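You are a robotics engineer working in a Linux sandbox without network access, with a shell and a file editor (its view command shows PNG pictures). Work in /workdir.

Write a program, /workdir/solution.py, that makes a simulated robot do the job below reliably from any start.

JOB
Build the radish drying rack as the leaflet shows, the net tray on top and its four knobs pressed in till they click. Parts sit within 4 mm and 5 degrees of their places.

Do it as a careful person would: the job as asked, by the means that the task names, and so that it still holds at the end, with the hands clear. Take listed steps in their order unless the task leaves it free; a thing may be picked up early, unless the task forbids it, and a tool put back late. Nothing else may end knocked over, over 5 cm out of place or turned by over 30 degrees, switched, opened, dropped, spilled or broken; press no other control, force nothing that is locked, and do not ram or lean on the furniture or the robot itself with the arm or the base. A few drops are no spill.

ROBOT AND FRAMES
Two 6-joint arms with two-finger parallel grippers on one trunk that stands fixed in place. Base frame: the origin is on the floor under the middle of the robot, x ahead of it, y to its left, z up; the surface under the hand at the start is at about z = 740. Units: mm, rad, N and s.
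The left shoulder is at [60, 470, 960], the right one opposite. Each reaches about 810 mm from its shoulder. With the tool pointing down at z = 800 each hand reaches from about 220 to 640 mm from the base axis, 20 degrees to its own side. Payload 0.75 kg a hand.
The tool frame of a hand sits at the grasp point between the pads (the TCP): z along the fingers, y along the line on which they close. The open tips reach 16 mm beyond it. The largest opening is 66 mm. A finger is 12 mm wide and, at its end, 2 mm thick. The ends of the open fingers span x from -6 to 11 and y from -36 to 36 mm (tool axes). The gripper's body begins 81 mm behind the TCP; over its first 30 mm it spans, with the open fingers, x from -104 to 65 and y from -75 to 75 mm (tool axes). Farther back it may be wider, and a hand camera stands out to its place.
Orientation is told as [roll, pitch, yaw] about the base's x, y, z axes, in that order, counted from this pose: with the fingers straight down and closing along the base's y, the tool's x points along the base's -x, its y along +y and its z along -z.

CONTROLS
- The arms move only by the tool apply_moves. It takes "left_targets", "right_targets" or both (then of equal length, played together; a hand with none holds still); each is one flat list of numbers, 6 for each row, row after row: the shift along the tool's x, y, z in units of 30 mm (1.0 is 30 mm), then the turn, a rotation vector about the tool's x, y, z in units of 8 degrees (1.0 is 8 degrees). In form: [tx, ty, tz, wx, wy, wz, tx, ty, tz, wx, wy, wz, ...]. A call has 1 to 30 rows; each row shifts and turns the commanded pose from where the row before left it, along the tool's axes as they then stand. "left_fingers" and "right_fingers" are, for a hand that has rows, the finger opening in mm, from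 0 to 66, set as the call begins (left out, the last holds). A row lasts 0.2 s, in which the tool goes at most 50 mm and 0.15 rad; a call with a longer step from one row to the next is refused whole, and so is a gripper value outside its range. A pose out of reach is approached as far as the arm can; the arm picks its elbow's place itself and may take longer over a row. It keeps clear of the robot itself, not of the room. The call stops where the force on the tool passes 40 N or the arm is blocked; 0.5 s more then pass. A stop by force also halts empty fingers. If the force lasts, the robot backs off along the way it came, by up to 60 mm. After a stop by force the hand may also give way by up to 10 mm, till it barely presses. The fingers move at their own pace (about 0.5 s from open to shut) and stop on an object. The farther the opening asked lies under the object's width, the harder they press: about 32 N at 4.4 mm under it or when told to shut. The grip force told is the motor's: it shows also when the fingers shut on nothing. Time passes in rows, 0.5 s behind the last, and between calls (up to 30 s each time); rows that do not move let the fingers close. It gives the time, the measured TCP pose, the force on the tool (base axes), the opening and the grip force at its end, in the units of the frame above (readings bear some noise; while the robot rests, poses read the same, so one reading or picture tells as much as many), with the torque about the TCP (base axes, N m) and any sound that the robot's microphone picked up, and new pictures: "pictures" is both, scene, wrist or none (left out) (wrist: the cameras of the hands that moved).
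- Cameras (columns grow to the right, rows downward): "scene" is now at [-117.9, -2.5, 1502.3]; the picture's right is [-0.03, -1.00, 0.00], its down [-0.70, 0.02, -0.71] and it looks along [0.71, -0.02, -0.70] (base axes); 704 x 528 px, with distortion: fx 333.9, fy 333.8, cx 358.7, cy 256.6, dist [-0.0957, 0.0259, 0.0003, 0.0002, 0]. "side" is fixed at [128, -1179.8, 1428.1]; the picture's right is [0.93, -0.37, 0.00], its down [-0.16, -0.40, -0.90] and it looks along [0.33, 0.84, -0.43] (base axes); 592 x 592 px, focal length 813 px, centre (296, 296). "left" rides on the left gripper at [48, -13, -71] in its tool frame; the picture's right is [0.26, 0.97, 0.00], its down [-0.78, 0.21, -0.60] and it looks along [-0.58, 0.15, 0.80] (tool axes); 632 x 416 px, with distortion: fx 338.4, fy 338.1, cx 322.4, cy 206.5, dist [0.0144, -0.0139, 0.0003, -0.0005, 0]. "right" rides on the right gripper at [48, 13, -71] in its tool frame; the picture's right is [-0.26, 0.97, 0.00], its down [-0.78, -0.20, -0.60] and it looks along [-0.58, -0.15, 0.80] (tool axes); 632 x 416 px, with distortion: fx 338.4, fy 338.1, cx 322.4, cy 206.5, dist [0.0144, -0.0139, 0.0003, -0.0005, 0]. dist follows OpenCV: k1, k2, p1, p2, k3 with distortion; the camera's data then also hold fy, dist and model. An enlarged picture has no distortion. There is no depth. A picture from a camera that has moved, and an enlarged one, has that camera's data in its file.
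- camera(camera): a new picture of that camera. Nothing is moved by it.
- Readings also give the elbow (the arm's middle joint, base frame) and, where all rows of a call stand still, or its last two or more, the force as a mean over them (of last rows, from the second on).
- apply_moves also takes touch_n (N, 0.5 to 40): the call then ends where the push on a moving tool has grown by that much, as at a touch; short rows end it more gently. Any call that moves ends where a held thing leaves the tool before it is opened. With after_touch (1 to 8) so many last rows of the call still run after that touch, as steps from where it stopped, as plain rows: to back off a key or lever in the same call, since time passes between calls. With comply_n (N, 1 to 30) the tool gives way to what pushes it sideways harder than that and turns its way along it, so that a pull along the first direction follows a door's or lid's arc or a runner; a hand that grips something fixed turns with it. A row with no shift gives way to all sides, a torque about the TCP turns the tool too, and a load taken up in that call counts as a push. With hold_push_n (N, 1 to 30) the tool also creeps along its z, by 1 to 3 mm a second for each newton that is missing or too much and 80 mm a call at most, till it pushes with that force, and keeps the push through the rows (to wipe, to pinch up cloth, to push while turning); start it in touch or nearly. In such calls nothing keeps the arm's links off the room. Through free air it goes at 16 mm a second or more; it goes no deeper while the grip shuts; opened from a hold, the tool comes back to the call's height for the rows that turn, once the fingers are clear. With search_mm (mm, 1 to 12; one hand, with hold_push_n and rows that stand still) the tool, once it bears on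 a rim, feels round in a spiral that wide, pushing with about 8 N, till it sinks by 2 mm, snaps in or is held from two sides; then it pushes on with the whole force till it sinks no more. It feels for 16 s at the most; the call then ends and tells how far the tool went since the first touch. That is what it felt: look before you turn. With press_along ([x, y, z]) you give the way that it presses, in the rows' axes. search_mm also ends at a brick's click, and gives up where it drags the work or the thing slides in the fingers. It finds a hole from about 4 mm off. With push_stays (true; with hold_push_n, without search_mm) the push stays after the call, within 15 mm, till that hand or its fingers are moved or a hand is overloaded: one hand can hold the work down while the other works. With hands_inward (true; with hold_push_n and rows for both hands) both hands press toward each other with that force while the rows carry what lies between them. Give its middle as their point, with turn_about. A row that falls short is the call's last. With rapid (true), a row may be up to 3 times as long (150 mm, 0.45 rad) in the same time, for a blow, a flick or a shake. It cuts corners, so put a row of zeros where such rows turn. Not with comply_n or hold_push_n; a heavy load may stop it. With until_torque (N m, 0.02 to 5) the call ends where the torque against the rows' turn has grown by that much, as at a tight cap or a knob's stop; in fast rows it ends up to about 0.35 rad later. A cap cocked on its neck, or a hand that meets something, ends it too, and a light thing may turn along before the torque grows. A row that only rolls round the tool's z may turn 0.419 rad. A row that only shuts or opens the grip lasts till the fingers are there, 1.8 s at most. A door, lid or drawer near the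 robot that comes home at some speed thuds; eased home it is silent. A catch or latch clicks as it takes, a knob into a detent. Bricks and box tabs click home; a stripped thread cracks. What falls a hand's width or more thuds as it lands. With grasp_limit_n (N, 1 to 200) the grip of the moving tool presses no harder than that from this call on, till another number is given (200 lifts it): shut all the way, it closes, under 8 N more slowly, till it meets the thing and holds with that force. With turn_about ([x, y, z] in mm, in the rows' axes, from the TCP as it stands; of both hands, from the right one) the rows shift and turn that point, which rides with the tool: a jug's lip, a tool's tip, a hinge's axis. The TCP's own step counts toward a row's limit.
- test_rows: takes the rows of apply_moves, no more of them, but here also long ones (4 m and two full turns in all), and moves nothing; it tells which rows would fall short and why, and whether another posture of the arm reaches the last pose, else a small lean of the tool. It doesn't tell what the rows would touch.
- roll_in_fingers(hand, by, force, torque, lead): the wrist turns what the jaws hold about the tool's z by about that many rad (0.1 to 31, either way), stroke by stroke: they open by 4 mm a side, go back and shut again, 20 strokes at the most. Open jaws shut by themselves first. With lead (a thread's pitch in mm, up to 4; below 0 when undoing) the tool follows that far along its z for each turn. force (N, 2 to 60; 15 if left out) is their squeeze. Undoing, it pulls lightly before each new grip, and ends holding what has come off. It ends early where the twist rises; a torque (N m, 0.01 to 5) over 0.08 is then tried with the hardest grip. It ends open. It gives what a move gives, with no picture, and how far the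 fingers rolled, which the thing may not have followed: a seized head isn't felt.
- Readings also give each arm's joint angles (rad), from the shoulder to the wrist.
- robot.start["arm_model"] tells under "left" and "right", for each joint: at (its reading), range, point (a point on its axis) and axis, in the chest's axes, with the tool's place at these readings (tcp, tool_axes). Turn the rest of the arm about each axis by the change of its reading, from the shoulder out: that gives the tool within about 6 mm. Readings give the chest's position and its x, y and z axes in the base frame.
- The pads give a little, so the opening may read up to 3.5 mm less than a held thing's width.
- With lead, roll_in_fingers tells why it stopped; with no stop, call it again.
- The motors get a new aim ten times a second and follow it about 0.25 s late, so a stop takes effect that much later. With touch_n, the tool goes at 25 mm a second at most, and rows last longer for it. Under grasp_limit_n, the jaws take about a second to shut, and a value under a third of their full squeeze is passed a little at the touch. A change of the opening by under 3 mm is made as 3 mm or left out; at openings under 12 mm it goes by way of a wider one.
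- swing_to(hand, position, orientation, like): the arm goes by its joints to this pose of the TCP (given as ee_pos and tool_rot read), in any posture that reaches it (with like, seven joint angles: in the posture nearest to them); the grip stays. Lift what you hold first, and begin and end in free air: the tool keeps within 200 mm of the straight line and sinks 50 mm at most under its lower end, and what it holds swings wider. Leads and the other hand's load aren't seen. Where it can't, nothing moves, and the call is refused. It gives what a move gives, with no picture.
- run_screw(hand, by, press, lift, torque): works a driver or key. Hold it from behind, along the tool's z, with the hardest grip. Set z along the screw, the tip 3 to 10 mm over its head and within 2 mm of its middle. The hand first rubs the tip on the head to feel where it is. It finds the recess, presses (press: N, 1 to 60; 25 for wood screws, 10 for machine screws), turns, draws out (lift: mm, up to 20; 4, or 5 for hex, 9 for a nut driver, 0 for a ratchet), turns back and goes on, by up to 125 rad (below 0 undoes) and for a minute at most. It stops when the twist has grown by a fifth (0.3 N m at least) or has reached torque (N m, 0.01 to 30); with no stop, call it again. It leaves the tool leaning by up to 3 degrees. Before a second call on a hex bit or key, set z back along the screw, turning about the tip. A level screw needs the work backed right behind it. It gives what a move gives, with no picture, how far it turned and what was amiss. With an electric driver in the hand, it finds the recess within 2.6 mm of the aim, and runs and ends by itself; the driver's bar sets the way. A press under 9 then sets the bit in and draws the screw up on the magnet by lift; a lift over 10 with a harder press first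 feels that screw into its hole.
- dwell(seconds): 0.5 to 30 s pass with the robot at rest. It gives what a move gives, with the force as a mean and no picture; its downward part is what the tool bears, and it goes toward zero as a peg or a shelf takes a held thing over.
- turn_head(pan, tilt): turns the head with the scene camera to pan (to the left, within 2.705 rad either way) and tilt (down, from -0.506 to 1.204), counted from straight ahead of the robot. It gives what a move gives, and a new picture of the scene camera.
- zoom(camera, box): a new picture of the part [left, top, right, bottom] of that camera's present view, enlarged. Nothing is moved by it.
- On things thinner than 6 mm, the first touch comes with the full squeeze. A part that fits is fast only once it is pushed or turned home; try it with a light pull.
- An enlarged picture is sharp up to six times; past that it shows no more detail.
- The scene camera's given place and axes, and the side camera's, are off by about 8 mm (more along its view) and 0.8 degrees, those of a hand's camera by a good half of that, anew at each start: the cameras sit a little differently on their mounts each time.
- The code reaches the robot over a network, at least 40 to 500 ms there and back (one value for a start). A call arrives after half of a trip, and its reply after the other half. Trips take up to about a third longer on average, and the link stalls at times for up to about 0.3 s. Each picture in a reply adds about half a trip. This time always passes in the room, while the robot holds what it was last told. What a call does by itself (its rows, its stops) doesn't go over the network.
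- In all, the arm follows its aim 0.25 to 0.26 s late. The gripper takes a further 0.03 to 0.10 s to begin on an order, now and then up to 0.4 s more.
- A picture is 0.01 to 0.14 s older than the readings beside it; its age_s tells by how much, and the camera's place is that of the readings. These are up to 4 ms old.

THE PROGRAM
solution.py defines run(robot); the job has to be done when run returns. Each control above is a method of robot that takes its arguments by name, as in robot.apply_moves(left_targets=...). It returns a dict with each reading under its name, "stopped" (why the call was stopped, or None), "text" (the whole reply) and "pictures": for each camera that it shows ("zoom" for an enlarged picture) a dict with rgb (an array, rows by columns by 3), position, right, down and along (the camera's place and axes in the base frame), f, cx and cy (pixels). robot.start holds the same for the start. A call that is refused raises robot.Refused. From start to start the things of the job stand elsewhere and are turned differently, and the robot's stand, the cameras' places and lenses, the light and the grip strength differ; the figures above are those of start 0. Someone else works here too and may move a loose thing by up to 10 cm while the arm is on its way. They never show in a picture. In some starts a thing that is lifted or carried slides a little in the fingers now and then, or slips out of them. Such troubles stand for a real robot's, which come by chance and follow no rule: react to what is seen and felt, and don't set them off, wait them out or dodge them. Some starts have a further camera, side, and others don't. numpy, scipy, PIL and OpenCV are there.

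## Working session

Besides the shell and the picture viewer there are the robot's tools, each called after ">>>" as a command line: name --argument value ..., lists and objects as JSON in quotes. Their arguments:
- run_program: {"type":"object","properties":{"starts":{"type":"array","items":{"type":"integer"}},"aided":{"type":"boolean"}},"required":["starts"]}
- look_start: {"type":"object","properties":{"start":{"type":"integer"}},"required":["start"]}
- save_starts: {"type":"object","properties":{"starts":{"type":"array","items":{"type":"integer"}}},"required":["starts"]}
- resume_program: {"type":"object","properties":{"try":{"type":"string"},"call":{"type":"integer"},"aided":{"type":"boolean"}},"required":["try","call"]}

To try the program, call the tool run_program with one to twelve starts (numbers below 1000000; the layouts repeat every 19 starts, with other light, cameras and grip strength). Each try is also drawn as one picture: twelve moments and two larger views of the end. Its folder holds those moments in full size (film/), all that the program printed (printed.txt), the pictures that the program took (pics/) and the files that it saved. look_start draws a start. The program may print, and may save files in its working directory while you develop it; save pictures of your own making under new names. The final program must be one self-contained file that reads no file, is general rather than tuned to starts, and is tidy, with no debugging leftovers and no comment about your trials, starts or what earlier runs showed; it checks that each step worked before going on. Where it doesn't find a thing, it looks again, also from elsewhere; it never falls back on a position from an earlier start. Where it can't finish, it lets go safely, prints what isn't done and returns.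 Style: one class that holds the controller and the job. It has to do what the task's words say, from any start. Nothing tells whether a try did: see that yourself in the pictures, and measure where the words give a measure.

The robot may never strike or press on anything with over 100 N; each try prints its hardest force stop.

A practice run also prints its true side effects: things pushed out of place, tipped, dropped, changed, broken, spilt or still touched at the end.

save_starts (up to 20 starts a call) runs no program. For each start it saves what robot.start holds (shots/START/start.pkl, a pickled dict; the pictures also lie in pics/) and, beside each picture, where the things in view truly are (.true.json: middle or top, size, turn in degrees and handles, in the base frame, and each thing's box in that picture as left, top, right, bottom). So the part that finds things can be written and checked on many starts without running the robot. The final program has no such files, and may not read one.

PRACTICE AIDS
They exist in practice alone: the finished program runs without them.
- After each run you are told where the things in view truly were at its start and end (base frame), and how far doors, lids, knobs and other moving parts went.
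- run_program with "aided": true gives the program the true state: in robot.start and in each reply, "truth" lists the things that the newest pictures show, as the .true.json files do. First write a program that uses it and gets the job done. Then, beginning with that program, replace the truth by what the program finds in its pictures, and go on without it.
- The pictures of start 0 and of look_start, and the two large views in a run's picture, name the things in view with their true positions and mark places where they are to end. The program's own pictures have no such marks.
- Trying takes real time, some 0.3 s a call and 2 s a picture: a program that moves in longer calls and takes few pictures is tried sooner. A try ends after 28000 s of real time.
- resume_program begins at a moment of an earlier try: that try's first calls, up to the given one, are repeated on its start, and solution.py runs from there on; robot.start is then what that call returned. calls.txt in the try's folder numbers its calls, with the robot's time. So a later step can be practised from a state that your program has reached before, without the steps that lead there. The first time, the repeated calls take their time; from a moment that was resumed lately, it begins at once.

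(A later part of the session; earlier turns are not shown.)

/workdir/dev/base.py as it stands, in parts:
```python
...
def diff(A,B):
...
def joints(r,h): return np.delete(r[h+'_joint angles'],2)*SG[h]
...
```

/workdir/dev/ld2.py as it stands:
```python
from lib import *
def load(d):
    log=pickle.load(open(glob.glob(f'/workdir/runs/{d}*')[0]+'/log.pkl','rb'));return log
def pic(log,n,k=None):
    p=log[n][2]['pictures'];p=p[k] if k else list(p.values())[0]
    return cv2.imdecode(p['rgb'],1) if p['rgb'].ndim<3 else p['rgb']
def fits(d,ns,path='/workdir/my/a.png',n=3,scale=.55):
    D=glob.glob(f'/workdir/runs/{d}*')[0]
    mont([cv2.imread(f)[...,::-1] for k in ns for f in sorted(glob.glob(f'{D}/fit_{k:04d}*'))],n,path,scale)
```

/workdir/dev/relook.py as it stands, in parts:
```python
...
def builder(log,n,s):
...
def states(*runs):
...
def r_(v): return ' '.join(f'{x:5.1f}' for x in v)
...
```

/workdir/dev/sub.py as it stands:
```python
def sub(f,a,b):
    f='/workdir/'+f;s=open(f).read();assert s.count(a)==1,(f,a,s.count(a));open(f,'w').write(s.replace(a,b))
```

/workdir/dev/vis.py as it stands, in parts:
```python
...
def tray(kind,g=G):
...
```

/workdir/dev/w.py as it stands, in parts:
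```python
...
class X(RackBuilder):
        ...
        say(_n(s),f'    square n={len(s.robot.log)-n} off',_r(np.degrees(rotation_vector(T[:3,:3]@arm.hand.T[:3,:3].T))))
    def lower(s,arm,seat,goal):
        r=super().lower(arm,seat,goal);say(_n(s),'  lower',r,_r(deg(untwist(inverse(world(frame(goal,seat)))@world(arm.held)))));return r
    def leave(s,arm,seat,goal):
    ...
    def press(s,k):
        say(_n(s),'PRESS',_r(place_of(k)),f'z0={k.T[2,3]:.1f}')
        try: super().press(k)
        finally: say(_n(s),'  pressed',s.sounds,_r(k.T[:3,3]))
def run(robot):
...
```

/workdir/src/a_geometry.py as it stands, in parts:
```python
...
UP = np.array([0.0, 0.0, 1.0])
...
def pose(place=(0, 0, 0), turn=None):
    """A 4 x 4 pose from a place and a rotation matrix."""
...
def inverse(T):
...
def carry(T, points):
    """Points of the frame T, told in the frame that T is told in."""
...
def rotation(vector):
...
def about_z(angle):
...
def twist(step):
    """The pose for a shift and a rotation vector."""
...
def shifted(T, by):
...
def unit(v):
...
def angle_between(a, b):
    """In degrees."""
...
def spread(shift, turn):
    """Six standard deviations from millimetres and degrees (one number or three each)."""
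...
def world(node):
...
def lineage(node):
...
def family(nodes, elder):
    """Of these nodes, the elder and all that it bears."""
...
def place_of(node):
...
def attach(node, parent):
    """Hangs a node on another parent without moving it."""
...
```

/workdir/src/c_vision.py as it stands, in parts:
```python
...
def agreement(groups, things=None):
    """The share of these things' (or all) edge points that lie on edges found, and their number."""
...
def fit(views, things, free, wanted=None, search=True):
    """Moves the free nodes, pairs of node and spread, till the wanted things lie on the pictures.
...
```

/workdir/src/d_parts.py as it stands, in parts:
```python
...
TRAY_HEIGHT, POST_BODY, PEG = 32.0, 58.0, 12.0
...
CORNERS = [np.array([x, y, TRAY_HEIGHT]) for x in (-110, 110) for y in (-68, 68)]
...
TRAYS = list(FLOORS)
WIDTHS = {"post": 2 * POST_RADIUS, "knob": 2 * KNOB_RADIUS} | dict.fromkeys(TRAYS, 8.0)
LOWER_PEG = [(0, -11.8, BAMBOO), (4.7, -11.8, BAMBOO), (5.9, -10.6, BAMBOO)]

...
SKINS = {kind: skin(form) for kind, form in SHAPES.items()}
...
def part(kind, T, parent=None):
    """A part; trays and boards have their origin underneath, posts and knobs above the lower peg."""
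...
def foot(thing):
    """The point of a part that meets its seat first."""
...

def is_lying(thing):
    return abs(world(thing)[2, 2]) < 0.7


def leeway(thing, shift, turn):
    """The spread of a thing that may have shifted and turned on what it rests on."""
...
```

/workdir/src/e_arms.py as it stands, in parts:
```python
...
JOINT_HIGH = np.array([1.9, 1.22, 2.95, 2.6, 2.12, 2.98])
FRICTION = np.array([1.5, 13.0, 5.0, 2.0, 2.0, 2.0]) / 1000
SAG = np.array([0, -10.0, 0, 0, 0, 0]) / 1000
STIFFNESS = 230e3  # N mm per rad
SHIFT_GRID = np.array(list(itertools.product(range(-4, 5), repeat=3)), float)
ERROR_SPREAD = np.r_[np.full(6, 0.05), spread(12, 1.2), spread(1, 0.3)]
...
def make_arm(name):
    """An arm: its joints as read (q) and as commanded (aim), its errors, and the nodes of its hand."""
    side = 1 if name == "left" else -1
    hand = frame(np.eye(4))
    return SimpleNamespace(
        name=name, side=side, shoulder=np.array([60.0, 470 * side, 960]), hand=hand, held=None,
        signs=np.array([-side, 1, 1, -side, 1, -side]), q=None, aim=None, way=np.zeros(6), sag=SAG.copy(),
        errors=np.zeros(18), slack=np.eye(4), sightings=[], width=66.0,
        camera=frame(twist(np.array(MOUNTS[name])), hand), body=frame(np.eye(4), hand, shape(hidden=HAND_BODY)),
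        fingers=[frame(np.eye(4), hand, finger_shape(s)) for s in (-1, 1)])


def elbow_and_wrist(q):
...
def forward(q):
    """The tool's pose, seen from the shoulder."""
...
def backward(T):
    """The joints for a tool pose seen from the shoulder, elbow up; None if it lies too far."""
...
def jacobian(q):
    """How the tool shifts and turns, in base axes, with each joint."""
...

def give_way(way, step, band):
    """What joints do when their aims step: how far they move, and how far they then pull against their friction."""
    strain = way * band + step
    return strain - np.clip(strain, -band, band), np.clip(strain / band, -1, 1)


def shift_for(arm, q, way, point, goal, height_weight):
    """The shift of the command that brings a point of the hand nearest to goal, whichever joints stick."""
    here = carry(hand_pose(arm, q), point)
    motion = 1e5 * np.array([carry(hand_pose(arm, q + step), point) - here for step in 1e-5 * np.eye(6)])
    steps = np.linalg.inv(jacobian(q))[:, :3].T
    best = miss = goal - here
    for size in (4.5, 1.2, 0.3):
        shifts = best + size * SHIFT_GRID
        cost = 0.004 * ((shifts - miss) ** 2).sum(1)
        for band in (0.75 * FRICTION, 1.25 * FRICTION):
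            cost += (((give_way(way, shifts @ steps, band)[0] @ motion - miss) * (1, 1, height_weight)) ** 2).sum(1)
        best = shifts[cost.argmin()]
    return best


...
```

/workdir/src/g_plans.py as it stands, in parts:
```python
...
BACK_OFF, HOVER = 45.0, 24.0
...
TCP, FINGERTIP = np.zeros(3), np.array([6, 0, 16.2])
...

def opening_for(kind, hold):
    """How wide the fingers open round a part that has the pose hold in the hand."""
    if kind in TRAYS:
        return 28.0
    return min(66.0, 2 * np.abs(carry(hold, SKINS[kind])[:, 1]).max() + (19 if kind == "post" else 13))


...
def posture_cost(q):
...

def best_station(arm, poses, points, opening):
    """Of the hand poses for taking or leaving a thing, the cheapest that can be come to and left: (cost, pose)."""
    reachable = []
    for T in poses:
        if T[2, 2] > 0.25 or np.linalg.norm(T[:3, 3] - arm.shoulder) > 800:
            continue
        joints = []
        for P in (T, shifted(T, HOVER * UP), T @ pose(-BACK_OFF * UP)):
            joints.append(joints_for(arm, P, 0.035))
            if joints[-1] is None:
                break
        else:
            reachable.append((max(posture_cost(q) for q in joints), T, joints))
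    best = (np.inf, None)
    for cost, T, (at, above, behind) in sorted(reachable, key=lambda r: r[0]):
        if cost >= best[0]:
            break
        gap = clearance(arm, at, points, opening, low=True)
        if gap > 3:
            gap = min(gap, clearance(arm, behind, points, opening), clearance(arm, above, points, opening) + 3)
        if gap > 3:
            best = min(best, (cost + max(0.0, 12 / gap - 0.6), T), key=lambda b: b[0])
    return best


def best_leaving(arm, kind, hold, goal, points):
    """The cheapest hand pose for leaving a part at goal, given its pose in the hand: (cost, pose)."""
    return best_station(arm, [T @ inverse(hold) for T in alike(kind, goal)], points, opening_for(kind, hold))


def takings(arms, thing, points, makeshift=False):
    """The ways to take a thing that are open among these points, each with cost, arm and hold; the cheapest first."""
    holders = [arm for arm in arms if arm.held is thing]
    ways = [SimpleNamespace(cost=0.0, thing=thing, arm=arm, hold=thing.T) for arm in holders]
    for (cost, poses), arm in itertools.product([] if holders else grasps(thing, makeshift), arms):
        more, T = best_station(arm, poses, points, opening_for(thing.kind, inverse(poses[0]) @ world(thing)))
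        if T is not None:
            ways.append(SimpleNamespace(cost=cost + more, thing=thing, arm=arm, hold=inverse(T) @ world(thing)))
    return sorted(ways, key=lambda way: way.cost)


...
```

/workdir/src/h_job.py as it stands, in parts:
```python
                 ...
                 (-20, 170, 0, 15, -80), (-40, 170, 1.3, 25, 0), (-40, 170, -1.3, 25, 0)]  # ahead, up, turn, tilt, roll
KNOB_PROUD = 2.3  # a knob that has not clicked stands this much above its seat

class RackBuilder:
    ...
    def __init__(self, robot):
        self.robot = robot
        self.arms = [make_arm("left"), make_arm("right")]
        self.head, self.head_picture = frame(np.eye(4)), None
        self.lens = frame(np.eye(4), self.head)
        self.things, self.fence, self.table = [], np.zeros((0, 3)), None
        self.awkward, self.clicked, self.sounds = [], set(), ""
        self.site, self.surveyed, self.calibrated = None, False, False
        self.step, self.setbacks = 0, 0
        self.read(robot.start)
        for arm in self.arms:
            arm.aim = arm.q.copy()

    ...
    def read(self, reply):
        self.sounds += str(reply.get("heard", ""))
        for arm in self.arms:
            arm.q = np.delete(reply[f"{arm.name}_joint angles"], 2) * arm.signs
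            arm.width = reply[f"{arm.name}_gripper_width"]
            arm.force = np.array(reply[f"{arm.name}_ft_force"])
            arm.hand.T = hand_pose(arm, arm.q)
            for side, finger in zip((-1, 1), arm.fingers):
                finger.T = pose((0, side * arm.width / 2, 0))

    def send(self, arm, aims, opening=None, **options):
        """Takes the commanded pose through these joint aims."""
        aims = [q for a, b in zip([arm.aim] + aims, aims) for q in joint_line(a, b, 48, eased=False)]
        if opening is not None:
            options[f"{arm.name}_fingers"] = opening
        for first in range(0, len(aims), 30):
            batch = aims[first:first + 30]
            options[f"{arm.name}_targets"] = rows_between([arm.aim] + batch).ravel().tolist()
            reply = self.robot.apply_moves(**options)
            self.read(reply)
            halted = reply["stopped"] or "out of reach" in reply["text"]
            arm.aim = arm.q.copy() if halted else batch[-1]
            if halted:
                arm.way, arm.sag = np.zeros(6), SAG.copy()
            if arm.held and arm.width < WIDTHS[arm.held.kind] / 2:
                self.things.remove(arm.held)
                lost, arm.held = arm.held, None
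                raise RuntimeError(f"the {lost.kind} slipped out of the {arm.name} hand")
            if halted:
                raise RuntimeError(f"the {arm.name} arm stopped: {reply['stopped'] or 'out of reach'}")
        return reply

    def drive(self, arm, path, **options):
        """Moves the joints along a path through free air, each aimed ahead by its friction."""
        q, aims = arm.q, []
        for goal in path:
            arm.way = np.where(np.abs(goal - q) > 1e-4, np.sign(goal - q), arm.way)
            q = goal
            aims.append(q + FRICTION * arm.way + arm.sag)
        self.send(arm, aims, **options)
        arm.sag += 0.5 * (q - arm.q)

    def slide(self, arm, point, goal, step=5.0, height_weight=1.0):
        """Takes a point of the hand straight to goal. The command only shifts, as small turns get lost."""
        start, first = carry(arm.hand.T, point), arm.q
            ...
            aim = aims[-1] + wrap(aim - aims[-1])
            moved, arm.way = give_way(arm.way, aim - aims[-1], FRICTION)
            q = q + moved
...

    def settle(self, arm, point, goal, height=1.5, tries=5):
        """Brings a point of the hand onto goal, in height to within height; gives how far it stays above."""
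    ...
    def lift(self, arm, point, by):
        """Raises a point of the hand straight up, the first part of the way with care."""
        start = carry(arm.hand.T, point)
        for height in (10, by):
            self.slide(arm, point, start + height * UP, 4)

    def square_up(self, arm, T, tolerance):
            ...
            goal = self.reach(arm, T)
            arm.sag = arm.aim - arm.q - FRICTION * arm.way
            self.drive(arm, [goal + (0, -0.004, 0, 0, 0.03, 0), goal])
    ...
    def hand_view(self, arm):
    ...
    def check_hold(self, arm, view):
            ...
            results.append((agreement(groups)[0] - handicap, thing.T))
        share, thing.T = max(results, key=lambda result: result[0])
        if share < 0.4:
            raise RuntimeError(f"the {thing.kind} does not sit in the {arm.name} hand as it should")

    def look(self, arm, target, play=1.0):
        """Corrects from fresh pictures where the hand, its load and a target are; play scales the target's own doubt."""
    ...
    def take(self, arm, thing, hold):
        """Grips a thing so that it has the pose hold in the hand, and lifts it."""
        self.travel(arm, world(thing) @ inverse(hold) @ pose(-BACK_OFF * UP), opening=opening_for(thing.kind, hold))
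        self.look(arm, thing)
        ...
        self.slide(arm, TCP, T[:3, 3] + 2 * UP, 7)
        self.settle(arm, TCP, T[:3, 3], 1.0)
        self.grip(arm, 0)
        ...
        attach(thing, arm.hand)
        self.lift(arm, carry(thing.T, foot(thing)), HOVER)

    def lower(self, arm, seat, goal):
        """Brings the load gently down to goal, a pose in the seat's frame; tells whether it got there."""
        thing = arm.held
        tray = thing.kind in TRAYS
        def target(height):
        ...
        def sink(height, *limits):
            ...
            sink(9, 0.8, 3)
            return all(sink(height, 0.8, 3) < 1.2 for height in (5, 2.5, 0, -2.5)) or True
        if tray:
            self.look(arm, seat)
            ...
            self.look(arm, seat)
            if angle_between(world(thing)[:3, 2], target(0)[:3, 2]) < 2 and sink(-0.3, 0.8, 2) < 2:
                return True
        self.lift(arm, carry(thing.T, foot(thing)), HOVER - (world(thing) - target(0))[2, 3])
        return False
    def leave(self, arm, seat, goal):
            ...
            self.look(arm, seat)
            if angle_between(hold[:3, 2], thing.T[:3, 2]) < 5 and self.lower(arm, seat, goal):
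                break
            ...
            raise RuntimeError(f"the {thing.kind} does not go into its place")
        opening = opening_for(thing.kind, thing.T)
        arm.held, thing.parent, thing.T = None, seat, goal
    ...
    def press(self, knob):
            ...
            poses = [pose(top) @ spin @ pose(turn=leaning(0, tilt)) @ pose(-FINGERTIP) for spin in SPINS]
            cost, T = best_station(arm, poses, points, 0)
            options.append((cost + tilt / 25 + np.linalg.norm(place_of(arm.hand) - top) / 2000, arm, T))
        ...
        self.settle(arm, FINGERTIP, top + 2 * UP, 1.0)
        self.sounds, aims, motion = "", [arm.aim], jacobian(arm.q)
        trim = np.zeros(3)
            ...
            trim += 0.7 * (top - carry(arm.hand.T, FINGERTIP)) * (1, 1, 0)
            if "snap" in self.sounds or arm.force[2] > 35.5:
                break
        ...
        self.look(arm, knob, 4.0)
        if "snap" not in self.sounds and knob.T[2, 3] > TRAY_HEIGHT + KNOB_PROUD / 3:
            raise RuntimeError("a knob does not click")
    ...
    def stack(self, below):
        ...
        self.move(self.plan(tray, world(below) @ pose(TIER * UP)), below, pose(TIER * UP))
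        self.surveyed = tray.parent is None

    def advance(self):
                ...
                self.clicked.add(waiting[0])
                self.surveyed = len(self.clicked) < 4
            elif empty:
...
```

View /workdir/my/a.png

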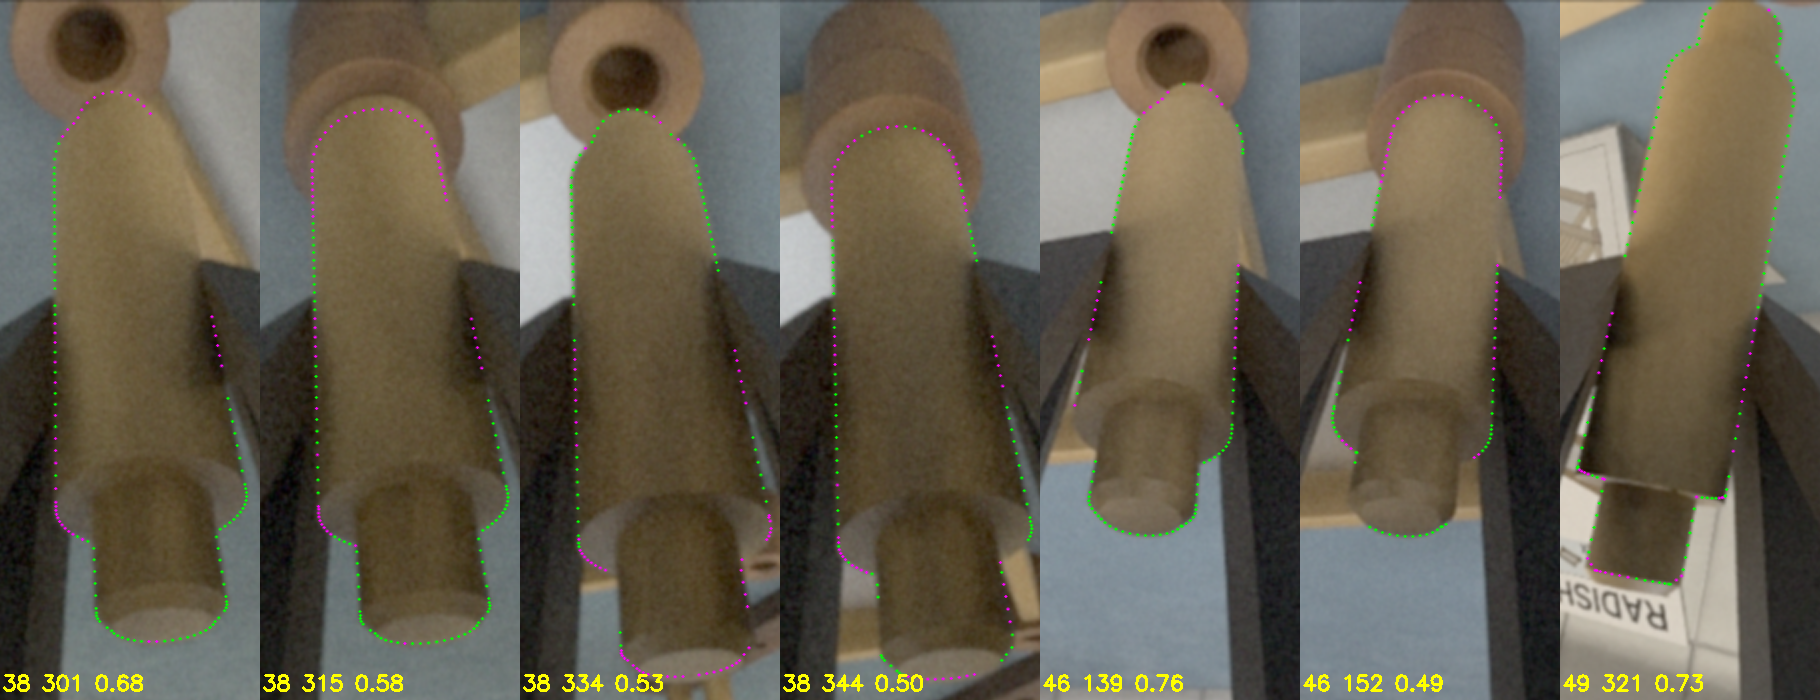

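```bash
cd /workdir && cat > my/l4.py <<'E'
import sys;sys.path.insert(0,'/workdir/dev')
from relook import *
for d,n,log,s in states('026_start38','026_start46','026_start49'):
    b,a=builder(log,n,s);arm,target=a[:2];t=arm.held
    if not t or t.kind!='post' or target is None: continue
    c=min((carry(world(target),c) for c in CORNERS),key=lambda c:np.linalg.norm(c-place_of(t)))
    if place_of(t)[2]-c[2]>6: continue
    b.look(*a)
    c=min((carry(world(target),c) for c in CORNERS),key=lambda c:np.linalg.norm(c-place_of(t)))
    W=world(t);top=carry(W,POST_BODY*UP);ax=unit(top-(c-6*UP))
    line=f'{d[-2:]} {n+1} believed {r_(np.degrees(W[:2,2]))} miss {r_(carry(W,-6*UP)-c+6*UP)} | simple {r_(np.degrees(ax[:2]))} = {angle_between(ax,UP):.1f}'
    b,a=builder(log,n,s);arm,target=a[:2];t=arm.held
    k=min(CORNERS,key=lambda k:np.linalg.norm(carry(world(target),k)-c))
    attach(t,target);t.T=pose(k,t.T[:3,:3]);v=b.hand_view(arm);root=lineage(target)[-1]
    g,l=fit([v],b.things+arm.fingers+[arm.body],[(arm.hand,spread(1.5,.4)),(root,leeway(root,5,2)),(t,spread((.2,.2,1.5),(2,2,0)))],family(b.things,root))
    W=world(t);print(line,'| joint',r_(np.degrees(W[:2,2])),f'= {angle_between(W[:3,2],UP):.1f}',r_(t.T[:3,3]-k),f'a={agreement(g,[t])[0]:.2f} {agreement(g,[target])[0]:.2f}')
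E
python my/l4.py
```

```text
38 248 believed   0.0  -0.1 miss  -0.6   0.3   2.5 | simple  -0.5   0.2 = 0.5 | joint   0.5  -0.1 = 0.5   0.0   0.0   1.2 a=0.58 0.81
38 281 believed  -0.2  -0.2 miss   0.1  -0.0   0.7 | simple  -0.1  -0.3 = 0.3 | joint   0.2  -0.3 = 0.4  -0.0  -0.0   0.5 a=0.38 0.96
38 315 believed   0.1   0.4 miss   2.2   1.3   0.7 | simple   2.0   1.6 = 2.5 | joint   1.8   1.4 = 2.3   0.0   0.0   0.9 a=0.61 0.90
38 344 believed   0.6   0.5 miss  -0.1   0.3   0.3 | simple   0.5   0.8 = 1.0 | joint   0.5   0.8 = 1.0   0.0   0.0   0.3 a=0.50 0.91
46 125 believed  -0.4   0.4 miss   0.3  -0.2  -0.0 | simple  -0.2   0.2 = 0.3 | joint  -0.3   0.3 = 0.5   0.0   0.0   0.1 a=0.68 0.93
46 152 believed   0.2   0.2 miss  -0.1   0.2   0.1 | simple   0.0   0.3 = 0.3 | joint   0.1   0.3 = 0.3  -0.0   0.0   0.0 a=0.51 0.91
46 182 believed  -1.0  -1.0 miss  -0.1   0.0   0.7 | simple  -1.1  -1.0 = 1.5 | joint  -1.0  -0.9 = 1.3  -0.0  -0.0   0.4 a=0.67 0.96
46 209 believed  -0.4  -0.3 miss  -0.1   0.0   0.5 | simple  -0.4  -0.2 = 0.5 | joint  -0.4  -0.2 = 0.4  -0.0  -0.0   0.3 a=0.51 0.91
49 153 believed   0.0   0.9 miss   0.6   0.5   0.7 | simple   0.5   1.3 = 1.4 | joint   0.1   1.0 = 1.0  -0.0  -0.0  -0.3 a=0.46 0.85
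49 190 believed  -0.2  -1.2 miss   0.7  -0.8   0.9 | simple   0.4  -1.8 = 1.9 | joint   0.3  -1.8 = 1.8   0.0  -0.0   0.8 a=0.48 0.94
49 223 believed  -0.0   0.2 miss   0.4  -0.0   1.0 | simple   0.4   0.1 = 0.4 | joint   0.9   0.1 = 0.9   0.0   0.0   0.5 a=0.51 0.96
49 248 believed   0.5  -0.1 miss  -0.4  -0.2   0.2 | simple   0.1  -0.3 = 0.3 | joint   0.1  -0.4 = 0.4   0.0  -0.0   0.1 a=0.45 0.97
49 337 believed   0.2   0.0 miss   0.4  -1.1  -0.9 | simple   0.6  -1.0 = 1.1 | joint   0.1  -0.3 = 0.3   0.0  -0.0   0.1 a=0.31 0.86
49 357 believed   0.4   0.0 miss   0.7  -0.7   0.1 | simple   1.0  -0.6 = 1.1 | joint   0.8  -0.5 = 0.9   0.0   0.0   0.2 a=0.44 0.91
49 382 believed  -0.4   0.8 miss   0.1  -0.4  -1.3 | simple  -0.3   0.5 = 0.6 | joint  -0.3   0.6 = 0.6   0.0  -0.0   0.0 a=0.44 0.86
49 408 believed  -0.3   0.5 miss  -0.0   0.0   0.6 | simple  -0.3   0.5 = 0.6 | joint  -0.1   0.4 = 0.4  -0.0   0.0   0.4 a=0.45 0.89
49 428 believed   0.9  -0.3 miss   0.7  -0.5   0.2 | simple   1.4  -0.7 = 1.6 | joint   1.2  -0.6 = 1.3  -0.0   0.0   0.3 a=0.48 0.91
49 458 believed   0.5  -0.2 miss   0.1  -0.1   1.1 | simple   0.6  -0.3 = 0.7 | joint   0.7  -0.3 = 0.7  -0.0   0.0   0.9 a=0.50 0.93
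```

```bash
cd /workdir/dev && cat > d3.py <<'E'
from ld2 import *
import re,os
def moments(q):
    q=np.r_[0,q[1:]];e,w=elbow_and_wrist(q);T=forward(q)
    m1=(10.9*e[0]+11*w[0]+5.15*T[0,3])/1000
    m2=((11*(w[0]-e[0])+5.15*(T[0,3]-e[0])))/1000
    return m1,m2,5.15*(T[0,3]-w[0])/1000
rows=[]
for D in sorted(glob.glob('/workdir/runs/02[1-6]*')):
    if not os.path.exists(D+'/log.pkl'): continue
    log=pickle.load(open(D+'/log.pkl','rb'))
    r=log[0][2];signs={'left':np.array([-1,1,1,-1,1,-1]),'right':np.array([1,1,1,1,1,1])}
    Q=lambda r,h: np.delete(r[h+'_joint angles'],2)*signs[h]
    cmd={h:forward(Q(r,h)) for h in signs};prev={h:Q(r,h) for h in signs}
    for n in range(1,len(log)):
        name,k,r=log[n]
        if name!='apply_moves': continue
        for h in signs:
            if h+'_targets' not in k: continue
            t=np.array(k[h+'_targets']).reshape(-1,6)*np.r_[[30]*3,[np.radians(8)]*3]
            cs=[backward(cmd[h])]
            for row in t: cmd[h]=cmd[h]@twist(row);cs.append(backward(cmd[h]))
            q=Q(r,h)
            if all(c is not None for c in cs) and not r['stopped'] and r[h+'_gripper_width']>10:
                cs=np.array(cs);d=np.diff(cs,axis=0)[-4:]
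                mono=np.where((d>=-1e-5).all(0),1,np.where((d<=1e-5).all(0),-1,0))
                rows.append((D[-11:],n,h,q,q-prev[h],q-cs[-1],mono,moments(q),len(t)))
            if r['stopped']: cmd[h]=forward(q)
            prev[h]=q
pickle.dump(rows,open('/tmp/rows3.pkl','wb'))
E
python d3.py; cat > d4.py <<'E'
import pickle,numpy as np,cv2
rows=pickle.load(open('/tmp/rows3.pkl','rb'))
im=np.full((800,1500,3),255,np.uint8)
for p,(j,m,lo,hi,sc) in enumerate(((1,0,4,14,0.06),(2,1,2,6,0.03),(4,2,-1,1.2,0.03))):
    x0=500*p;cv2.line(im,(x0,400),(x0+490,400),(0,0,0))
    for v in np.arange(-sc,sc+1e-6,0.01): y=int(400-v/sc*380);cv2.putText(im,f'{v:.2f}',(x0,y),0,.4,(0,0,0));cv2.line(im,(x0+40,y),(x0+490,y),(220,220,220))
    for v in np.arange(np.ceil(lo),hi): cv2.putText(im,f'{v:.0f}',(x0+int((v-lo)/(hi-lo)*480),790),0,.5,(0,0,0))
    for D,n,h,q,dq,lag,mono,M,L in rows:
        if abs(dq[j])>0.004 and np.sign(dq[j])==mono[j]:
            cv2.circle(im,(x0+int((M[m]-lo)/(hi-lo)*480),int(400-lag[j]/sc*380)),2,((255,0,0) if h=='left' else (255,180,0)) if dq[j]>0 else ((0,0,255) if h=='left' else (0,160,255)),-1 if L<8 else 1)
cv2.imwrite('/workdir/my/a.png',im)
E
python d4.py
```

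```text
(no output)
```

View /workdir/my/a.png

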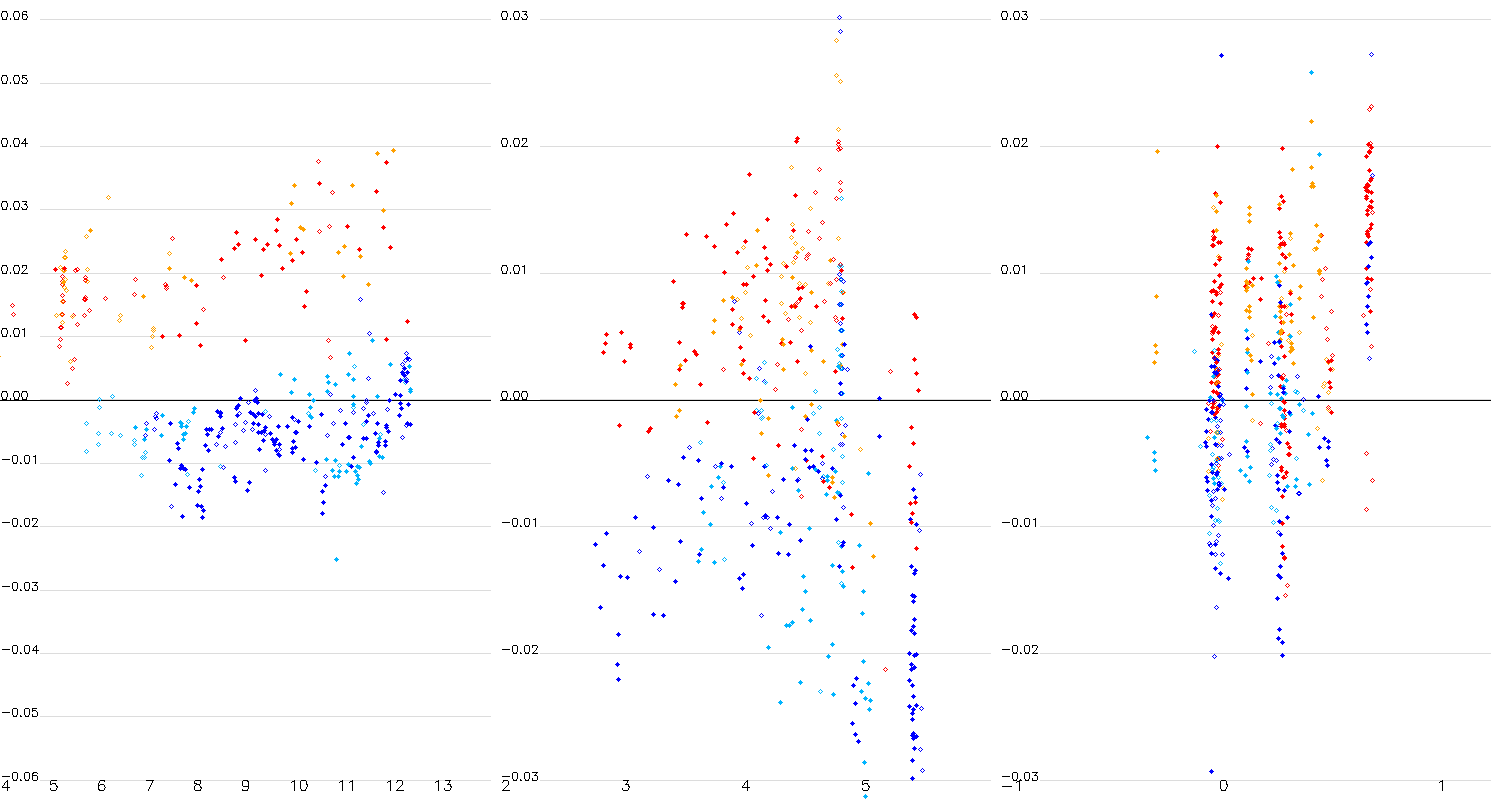

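```bash
cd /workdir && python - <<'E'
import sys;sys.path.insert(0,'/workdir/dev')
from sub import sub
sub('src/d_parts.py','''LOWER_PEG =''','''WEIGHTS = {"post": 0.15, "knob": 0.1} | dict(zip(TRAYS, (5.2, 2.0, 2.0)))  # N
LOWER_PEG =''')
sub('src/e_arms.py','''FRICTION = np.array([1.5, 13.0, 5.0, 2.0, 2.0, 2.0]) / 1000
SAG = np.array([0, -10.0, 0, 0, 0, 0]) / 1000
STIFFNESS = 230e3  # N mm per rad
''','''FRICTION = np.array([1.5, 4.5, 6.0, 2.0, 2.0, 2.0]) / 1000  # how far an aim runs ahead of its joint, unloaded
STIFFNESS = 230e3  # N mm per rad
LINK_WEIGHTS = np.array([10.9, 11.0, 5.15])  # N, as if at the elbow, the wrist and the TCP
SHOULDER_STRENGTH = 14.3e3  # N mm
''')
sub('src/e_arms.py','way=np.zeros(6), sag=SAG.copy(),','way=np.zeros(6), sag=np.zeros(6),')
sub('src/e_arms.py','''def give_way(way, step, band):''','''def shoulder_load(q, load):
    """The torque on the shoulder from the weight of the arm, and of a load that has its pose in the hand."""
    T, outward = forward(q), about_z(q[0])[:, 0]
    torque = LINK_WEIGHTS @ np.vstack([elbow_and_wrist(q), T[:3, 3]]) @ outward
    return torque + (WEIGHTS[load.kind] * carry(T, load.T[:3, 3]) @ outward if load else 0)


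def friction(arm, q):
    """The joints' friction at q; the shoulder's grows with its load."""
    return FRICTION + (0, 0.26 * shoulder_load(q, arm.held) / STIFFNESS, 0, 0, 0, 0)


def aim_for(arm, q):
    """The aims that bring the joints to q, on the way that they are going."""
    return q + FRICTION + friction(arm, q) * (arm.way - 1) + arm.sag


def give_way(way, step, band):''')
sub('src/e_arms.py','''    best = miss = goal - here
''','''    best = miss = goal - here
    bands = np.outer((0.75, 1.25), friction(arm, q))
''')
sub('src/e_arms.py','for band in (0.75 * FRICTION, 1.25 * FRICTION):','for band in bands:')
sub('src/h_job.py','arm.way, arm.sag = np.zeros(6), SAG.copy()','arm.way, arm.sag = np.zeros(6), np.zeros(6)')
sub('src/h_job.py','aims.append(q + FRICTION * arm.way + arm.sag)','aims.append(aim_for(arm, q))')
sub('src/h_job.py','give_way(arm.way, aim - aims[-1], FRICTION)','give_way(arm.way, aim - aims[-1], friction(arm, q))')
sub('src/h_job.py','arm.sag = arm.aim - arm.q - FRICTION * arm.way','arm.sag += arm.aim - aim_for(arm, arm.q)')
sub('src/h_job.py','''        for height in (10, by):
            self.slide(arm, point, start + height * UP, 4)''','''        for height in (5, 11, by, by):
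            if carry(arm.hand.T, point)[2] < start[2] + height - 3:
                self.slide(arm, point, start + height * UP, 4)''')
sub('src/g_plans.py','''def best_station(arm, poses, points, opening):
    """Of the hand poses for taking or leaving a thing, the cheapest that can be come to and left: (cost, pose)."""
    reachable = []''','''def best_station(arm, poses, points, load):
    """Of the hand poses for taking or leaving a load, the cheapest that can be come to and left: (cost, pose)."""
    reachable, opening = [], opening_for(load) if load else 0''')
sub('src/g_plans.py','''            reachable.append((max(posture_cost(q) for q in joints), T, joints))
''','''            spare = SHOULDER_STRENGTH - shoulder_load(joints[0], load)
            if spare > 0:
                reachable.append((max(posture_cost(q) for q in joints) + max(0, 1 - spare / 1200), T, joints))
''')
sub('src/g_plans.py','''def opening_for(kind, hold):
    """How wide the fingers open round a part that has the pose hold in the hand."""
    if kind in TRAYS:
        return 28.0
    return min(66.0, 2 * np.abs(carry(hold, SKINS[kind])[:, 1]).max() + (19 if kind == "post" else 13))''','''def opening_for(load):
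    """How wide the fingers open round a load that has its pose in the hand."""
    if load.kind in TRAYS:
        return 28.0
    return min(66.0, 2 * np.abs(carry(load.T, SKINS[load.kind])[:, 1]).max() + (19 if load.kind == "post" else 13))''')
sub('src/g_plans.py','points, opening_for(kind, hold))','points, part(kind, hold))')
sub('src/g_plans.py','opening_for(thing.kind, inverse(poses[0]) @ world(thing))','part(thing.kind, inverse(poses[0]) @ world(thing))')
sub('src/h_job.py','best_station(arm, poses, points, 0)','best_station(arm, poses, points, None)')
E
cat my/r1.py; cat my/s2.py
```

```text
# offline rehearsal of the planning, with perfect arms and no pictures
import sys;sys.path.insert(0,'/workdir/dev')
import lib
from lib import *
FRICTION[:]=0;SAG[:]=0
class Fake:
    Refused=KeyboardInterrupt
    def __init__(s,r): s.start=r
class R(RackBuilder):
    def send(s,arm,aims,opening=None,**k):
        arm.aim=arm.q=aims[-1].copy();arm.hand.T=hand_pose(arm,arm.q);s.rows+=len(aims)
        if opening is not None: arm.width=opening or (WIDTHS[s.cur.kind]-1)
    def slide(s,arm,point,goal,*a):
        s.send(arm,[s.reach(arm,shifted(arm.hand.T,goal-carry(arm.hand.T,point)))])
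    def look(s,*a): s.sounds+='snap'
    def calibrate(s):
        s.park(*s.arms);s.calibrated=True
        for arm in s.arms:
            tray=min(of_kind(s.things,*TRAYS),key=lambda t:np.linalg.norm(place_of(t)-arm.shoulder));n=0
            heading = bearing(place_of(tray) - arm.shoulder);near = max(0.0, np.linalg.norm((place_of(tray) - arm.shoulder)[:2]) - 500)
            for ahead,height,turn,tilt,roll in TRAY_LOOKOUTS: n+=s.visit(arm,pose(place_of(tray)+about_z(heading)@(ahead-near,0,height),leaning(heading+turn,tilt,roll)))
            s.out.append(f'cal{n}');s.park(arm)
    def survey(s):
        s.park(*s.arms);s.awkward=[k for k in of_kind(s.things,'knob') if k.parent is None];s.surveyed=True
    def move(s,plan,seat,goal):
        if plan.cost==np.inf: return super().move(plan,seat,goal)
        s.cur=plan.thing;tag=plan.thing.kind[0]+('' if seat else '@%.0f,%.0f'%tuple(goal[:2,3]))
        s.out.append(f'{tag}:{plan.arm.name[0].upper()}{plan.cost:.1f}')
        try: super().move(plan,seat,goal)
        except RuntimeError as e: s.out.append(f'!!{e}');raise
    def press(s,k):
        try: super().press(k)
        except RuntimeError as e: s.out.append(f'!!{e}');raise
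for n in map(int,sys.argv[1:]):
    d=glob.glob(f'/workdir/runs/02[23]_start{19+n%19}')[0];b=R(Fake(pickle.load(open(d+'/log.pkl','rb'))[0][2]))
    st=pickle.load(open(d+'/state.pkl','rb'));st.pop('unchecked');b.__dict__.update(st);b.out=[];b.rows=0;t0=time.time()
    tt=of_kind(shot(n%19)[1],'knob');off=np.mean([place_of(k) for k in of_kind(b.things,'knob')],0)-np.mean([place_of(k) for k in tt],0)
    for a in b.arms: a.errors[6:8]=off[:2];a.hand.T=hand_pose(a,a.q)
    if n>=19:
        rng=np.random.default_rng(n)
        for _ in range(300):
            t=rng.choice([t for t in b.things if t.parent is None and t.kind!='board']);T=t.T;a=rng.uniform(0,7);t.T=shifted(pose(T[:3,3],about_z(rng.uniform(-.3,.3))@T[:3,:3]),rng.uniform(40,100)*np.array([np.cos(a),np.sin(a),0]))
            P=skins([t]);c=((P[:,:2]-PLAN[0,0])/4).astype(int).clip(0,np.array(b.table.shape)-1)
            if KDTree(b.points(t)[:,:2]).query(P[:,:2])[0].min()>15 and b.table[c[:,0],c[:,1]].all() and min(np.linalg.norm(place_of(t)-a.shoulder) for a in b.arms)<740: b.out.append(f'moved {t.kind} {place_of(t)[:2].round()}');break
            t.T=T
    b.work();print(n,f'{time.time()-t0:.0f}s',b.rows,*b.out,flush=True)
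    pickle.dump((b.things,b.fence,b.arms),open(f'/tmp/end{n}.pkl','wb'))
    im=np.full((800,1600,3),255,np.uint8);im[np.kron(b.table,np.ones((4,4)))[:790,:1600].nonzero()]=230
    for P,c in ((b.fence,(255,0,0)),(skins(b.things),(0,0,0))):
        for p in P: cv2.circle(im,(int(p[1]+800),int(p[0]-170)),1,c,-1)
    cv2.imwrite(f'/workdir/my/plan_{n}.png',cv2.resize(im[::-1,::-1],None,fx=.5,fy=.5,interpolation=cv2.INTER_AREA))
import sys;sys.path.insert(0,'/workdir/dev')
from lib import *
_b=borne_out
def borne(view,things,guess):
    groups,_=fit([view],things+guess,[(guess[0],leeway(guess[0],6,3))],wanted=guess);sh,c=agreement(groups)
    if V: print('   ',guess[0].kind,len(guess),place_of(guess[0]).round(),f'{sh:.2f}',c)
    return sh>.55 and c>8
import lib;lib.borne_out=borne
V='-v' in sys.argv
for run in [a for a in sys.argv[1:] if a!='-v']:
    L=pickle.load(open(f'/workdir/runs/{run}/log.pkl','rb'))
    tiles=[l[2]['pictures']['zoom'] for l in L if l[0]=='zoom'][:3];tr=truth_things([t for l in L for t in l[2].get('truth',[])])
    head=frame(camera_pose(tiles[0]));lens=frame(np.eye(4),head);t0=time.time()
    v=balance(make_view(stitch(tiles),lens));bare,table=table_cells(v);things=[]
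    for k in TRAYS[::-1]: things.append(part(k,seek_tray(v,things,table,k,0)))
    for t in things: fit([v],things,[(t,spread((5,5,6),(1,1,3)))],wanted=[t]);t.T=pose((*t.T[:2,3],TABLE_Z),about_z(bearing(t.T[:,0])))
    for _ in range(2): g,l=fit([v],things,[(lens,spread(8,.8))]+[(t,leeway(t,15,3)) for t in things],search=False)
    print(run,'lens',untwist(lens.T)*[1,1,1,57,57,57],agreement(g),f'{time.time()-t0:.1f}s')
    bare,table=table_cells(v)
    things=find_trays(v,table,TRAYS)
    for _ in range(2): things+=find_board(v,things,table)
    table&=~clutter(v,things,bare);cv2.imwrite('/workdir/my/a.png',(table*128+bare*100).astype(np.uint8)[::-1,::-1])
    for _ in range(5): things+=find_stray(v,things,table,'knob')
    things+=find_stray(v,things,table,'post')
    print({k:len(of_kind(things,k)) for k in SHAPES},f'{time.time()-t0:.1f}s')
    g,l=fit([v],things,[(lens,spread(3,.3))]+[(t,leeway(t,5,2)) for t in things if t.parent is None],search=False)
    A=np.array([place_of(t) for t in things if t.kind!='board']);B=np.array([min((place_of(u) for u in of_kind(tr,t.kind)),key=lambda p:np.linalg.norm(p-place_of(t))) for t in things if t.kind!='board'])
    M=np.c_[np.tile(np.eye(2),(len(A),1)),np.c_[-A[:,1],A[:,0]-500].ravel()];x=np.linalg.lstsq(M,(B-A)[:,:2].ravel(),rcond=None)[0];res=((B-A)[:,:2].ravel()-M@x).reshape(-1,2)
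    print(' rigid',x*[1,1,57],'res',np.linalg.norm(res,axis=1).round(1),agreement(g))
    print(' knob axes',[round(min(angle_between(t.T[:3,2],u.T[:3,2]) for u in of_kind(tr,'knob') if np.linalg.norm(place_of(u)-place_of(t))<30),0) for t in of_kind(things,'knob')])
    cv2.imwrite(f'/workdir/my/sv_{run}.jpg',draw(v,g,1)[...,::-1])
```

```bash
cd /workdir && python - <<'E'
import sys;sys.path.insert(0,'/workdir/dev')
from sub import sub
F='src/h_job.py'
sub(F,'''self.awkward, self.clicked, self.sounds = [], set(), ""''','''self.awkward, self.clicked, self.clicks = [], set(), 0''')
sub(F,'''        self.sounds += str(reply.get("heard", ""))
''','''        heard = str(reply.get("heard", ""))
        self.clicks += "snap" in heard
        self.surveyed &= "thud" not in heard
''')
sub(F,'''        share, thing.T = max(results, key=lambda result: result[0])
        if share < 0.4:
            raise RuntimeError(f"the {thing.kind} does not sit in the {arm.name} hand as it should")
''','''        thing.T = max(results, key=lambda result: result[0])[1]
''')
sub(F,'opening=opening_for(thing.kind, hold))','opening=opening_for(part(thing.kind, hold)))')
sub(F,'self.settle(arm, TCP, T[:3, 3], 1.0)','self.settle(arm, TCP, T[:3, 3], 1.0, 3)')
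sub(F,'''        self.lift(arm, carry(thing.T, foot(thing)), HOVER)

    def lower(self, arm, seat, goal):
        """Brings the load gently down to goal, a pose in the seat's frame; tells whether it got there."""''','''        self.lift(arm, carry(thing.T, foot(thing)), HOVER)
        self.look(arm, None)

    def lower(self, arm, seat, goal, lean):
        """Brings the load gently down to goal in the seat's frame; tells whether it sits there within lean degrees."""''')
sub(F,'''            return all(sink(height, 0.8, 3) < 1.2 for height in (5, 2.5, 0, -2.5)) or True
''','''            for height in (5, 2.5, 0, -2.5):
                if sink(height, 0.8, 3) > 1.2:
                    break
            return True
''')
sub(F,'''            if angle_between(world(thing)[:3, 2], target(0)[:3, 2]) < 2 and sink(-0.3, 0.8, 2) < 2:
                return True
''','''            if thing.kind == "post":
                thing.T = inverse(arm.hand.T) @ in_socket(world(thing), target(0))
            if angle_between(world(thing)[:3, 2], target(0)[:3, 2]) < lean and sink(-0.6, 0.8, 2) < 2.3:
                return True
''')
sub(F,'''        for _ in range(5):
            arm.slack, hold''','''        for lean in LEANS[thing.kind] * np.linspace(1, 1.4, 5):
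            arm.slack, hold''')
sub(F,'self.lower(arm, seat, goal):','self.lower(arm, seat, goal, lean):')
sub(F,'opening = opening_for(thing.kind, thing.T)','opening = opening_for(thing)')
sub(F,'''KNOB_PROUD = 2.3''','''LEANS = {"post": 1.4, "knob": 2.5} | dict.fromkeys(TRAYS, 1.5)  # degrees; a part that leans more is wedged
KNOB_PROUD = 2.3''')
sub('src/d_parts.py','''def is_lying(thing):''','''def in_socket(T, socket):
    """The pose of a post whose top is as at T, and whose lower peg is in a socket."""
    top = carry(T, POST_BODY * UP)
    turn = rotation(np.cross(T[:3, 2], unit(top - carry(socket, -PEG / 2 * UP))))
    return pose(top, turn) @ shifted(T, -top)


def is_lying(thing):''')
sub(F,'''        self.sounds, aims, motion = "", [arm.aim], jacobian(arm.q)''','''        self.clicks, aims, motion = 0, [arm.aim], jacobian(arm.q)''')
sub(F,'if "snap" in self.sounds or arm.force','if self.clicks or arm.force')
sub(F,'if "snap" not in self.sounds and knob','if not self.clicks and knob')
sub(F,'self.surveyed = tray.parent is None','self.surveyed &= tray.parent is None')
sub(F,'self.surveyed = len(self.clicked) < 4','self.surveyed &= len(self.clicked) < 4')
sub('my/r1.py',"FRICTION[:]=0;SAG[:]=0","lib.aim_for=lambda arm,q:q")
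sub('my/r1.py',"s.sounds+='snap'","s.clicks+=1")
sub('dev/w.py',"'  pressed',s.sounds,","'  pressed',s.clicks,")
sub('dev/w.py','''    def lower(s,arm,seat,goal):
        r=super().lower(arm,seat,goal)''','''    def lower(s,arm,seat,goal,lean):
        r=super().lower(arm,seat,goal,lean)''')
E
grep -n "def lay_aside" -A22 src/h_job.py | head -5
```

```text
469:    def lay_aside(self, thing, goals, later, cost):
470-        """Lays a post or knob where it can be taken to a goal at less than this cost, among the later things."""
471-        now, then = self.points(thing), obstacles([other for other in later if other is not thing], self.fence)
472-        ways, eye = takings(self.arms, thing, now, makeshift=True), place_of(self.lens)
473-        spots = PLAN[::5, ::5][~grown(~self.table, 50)[::5, ::5]]
```

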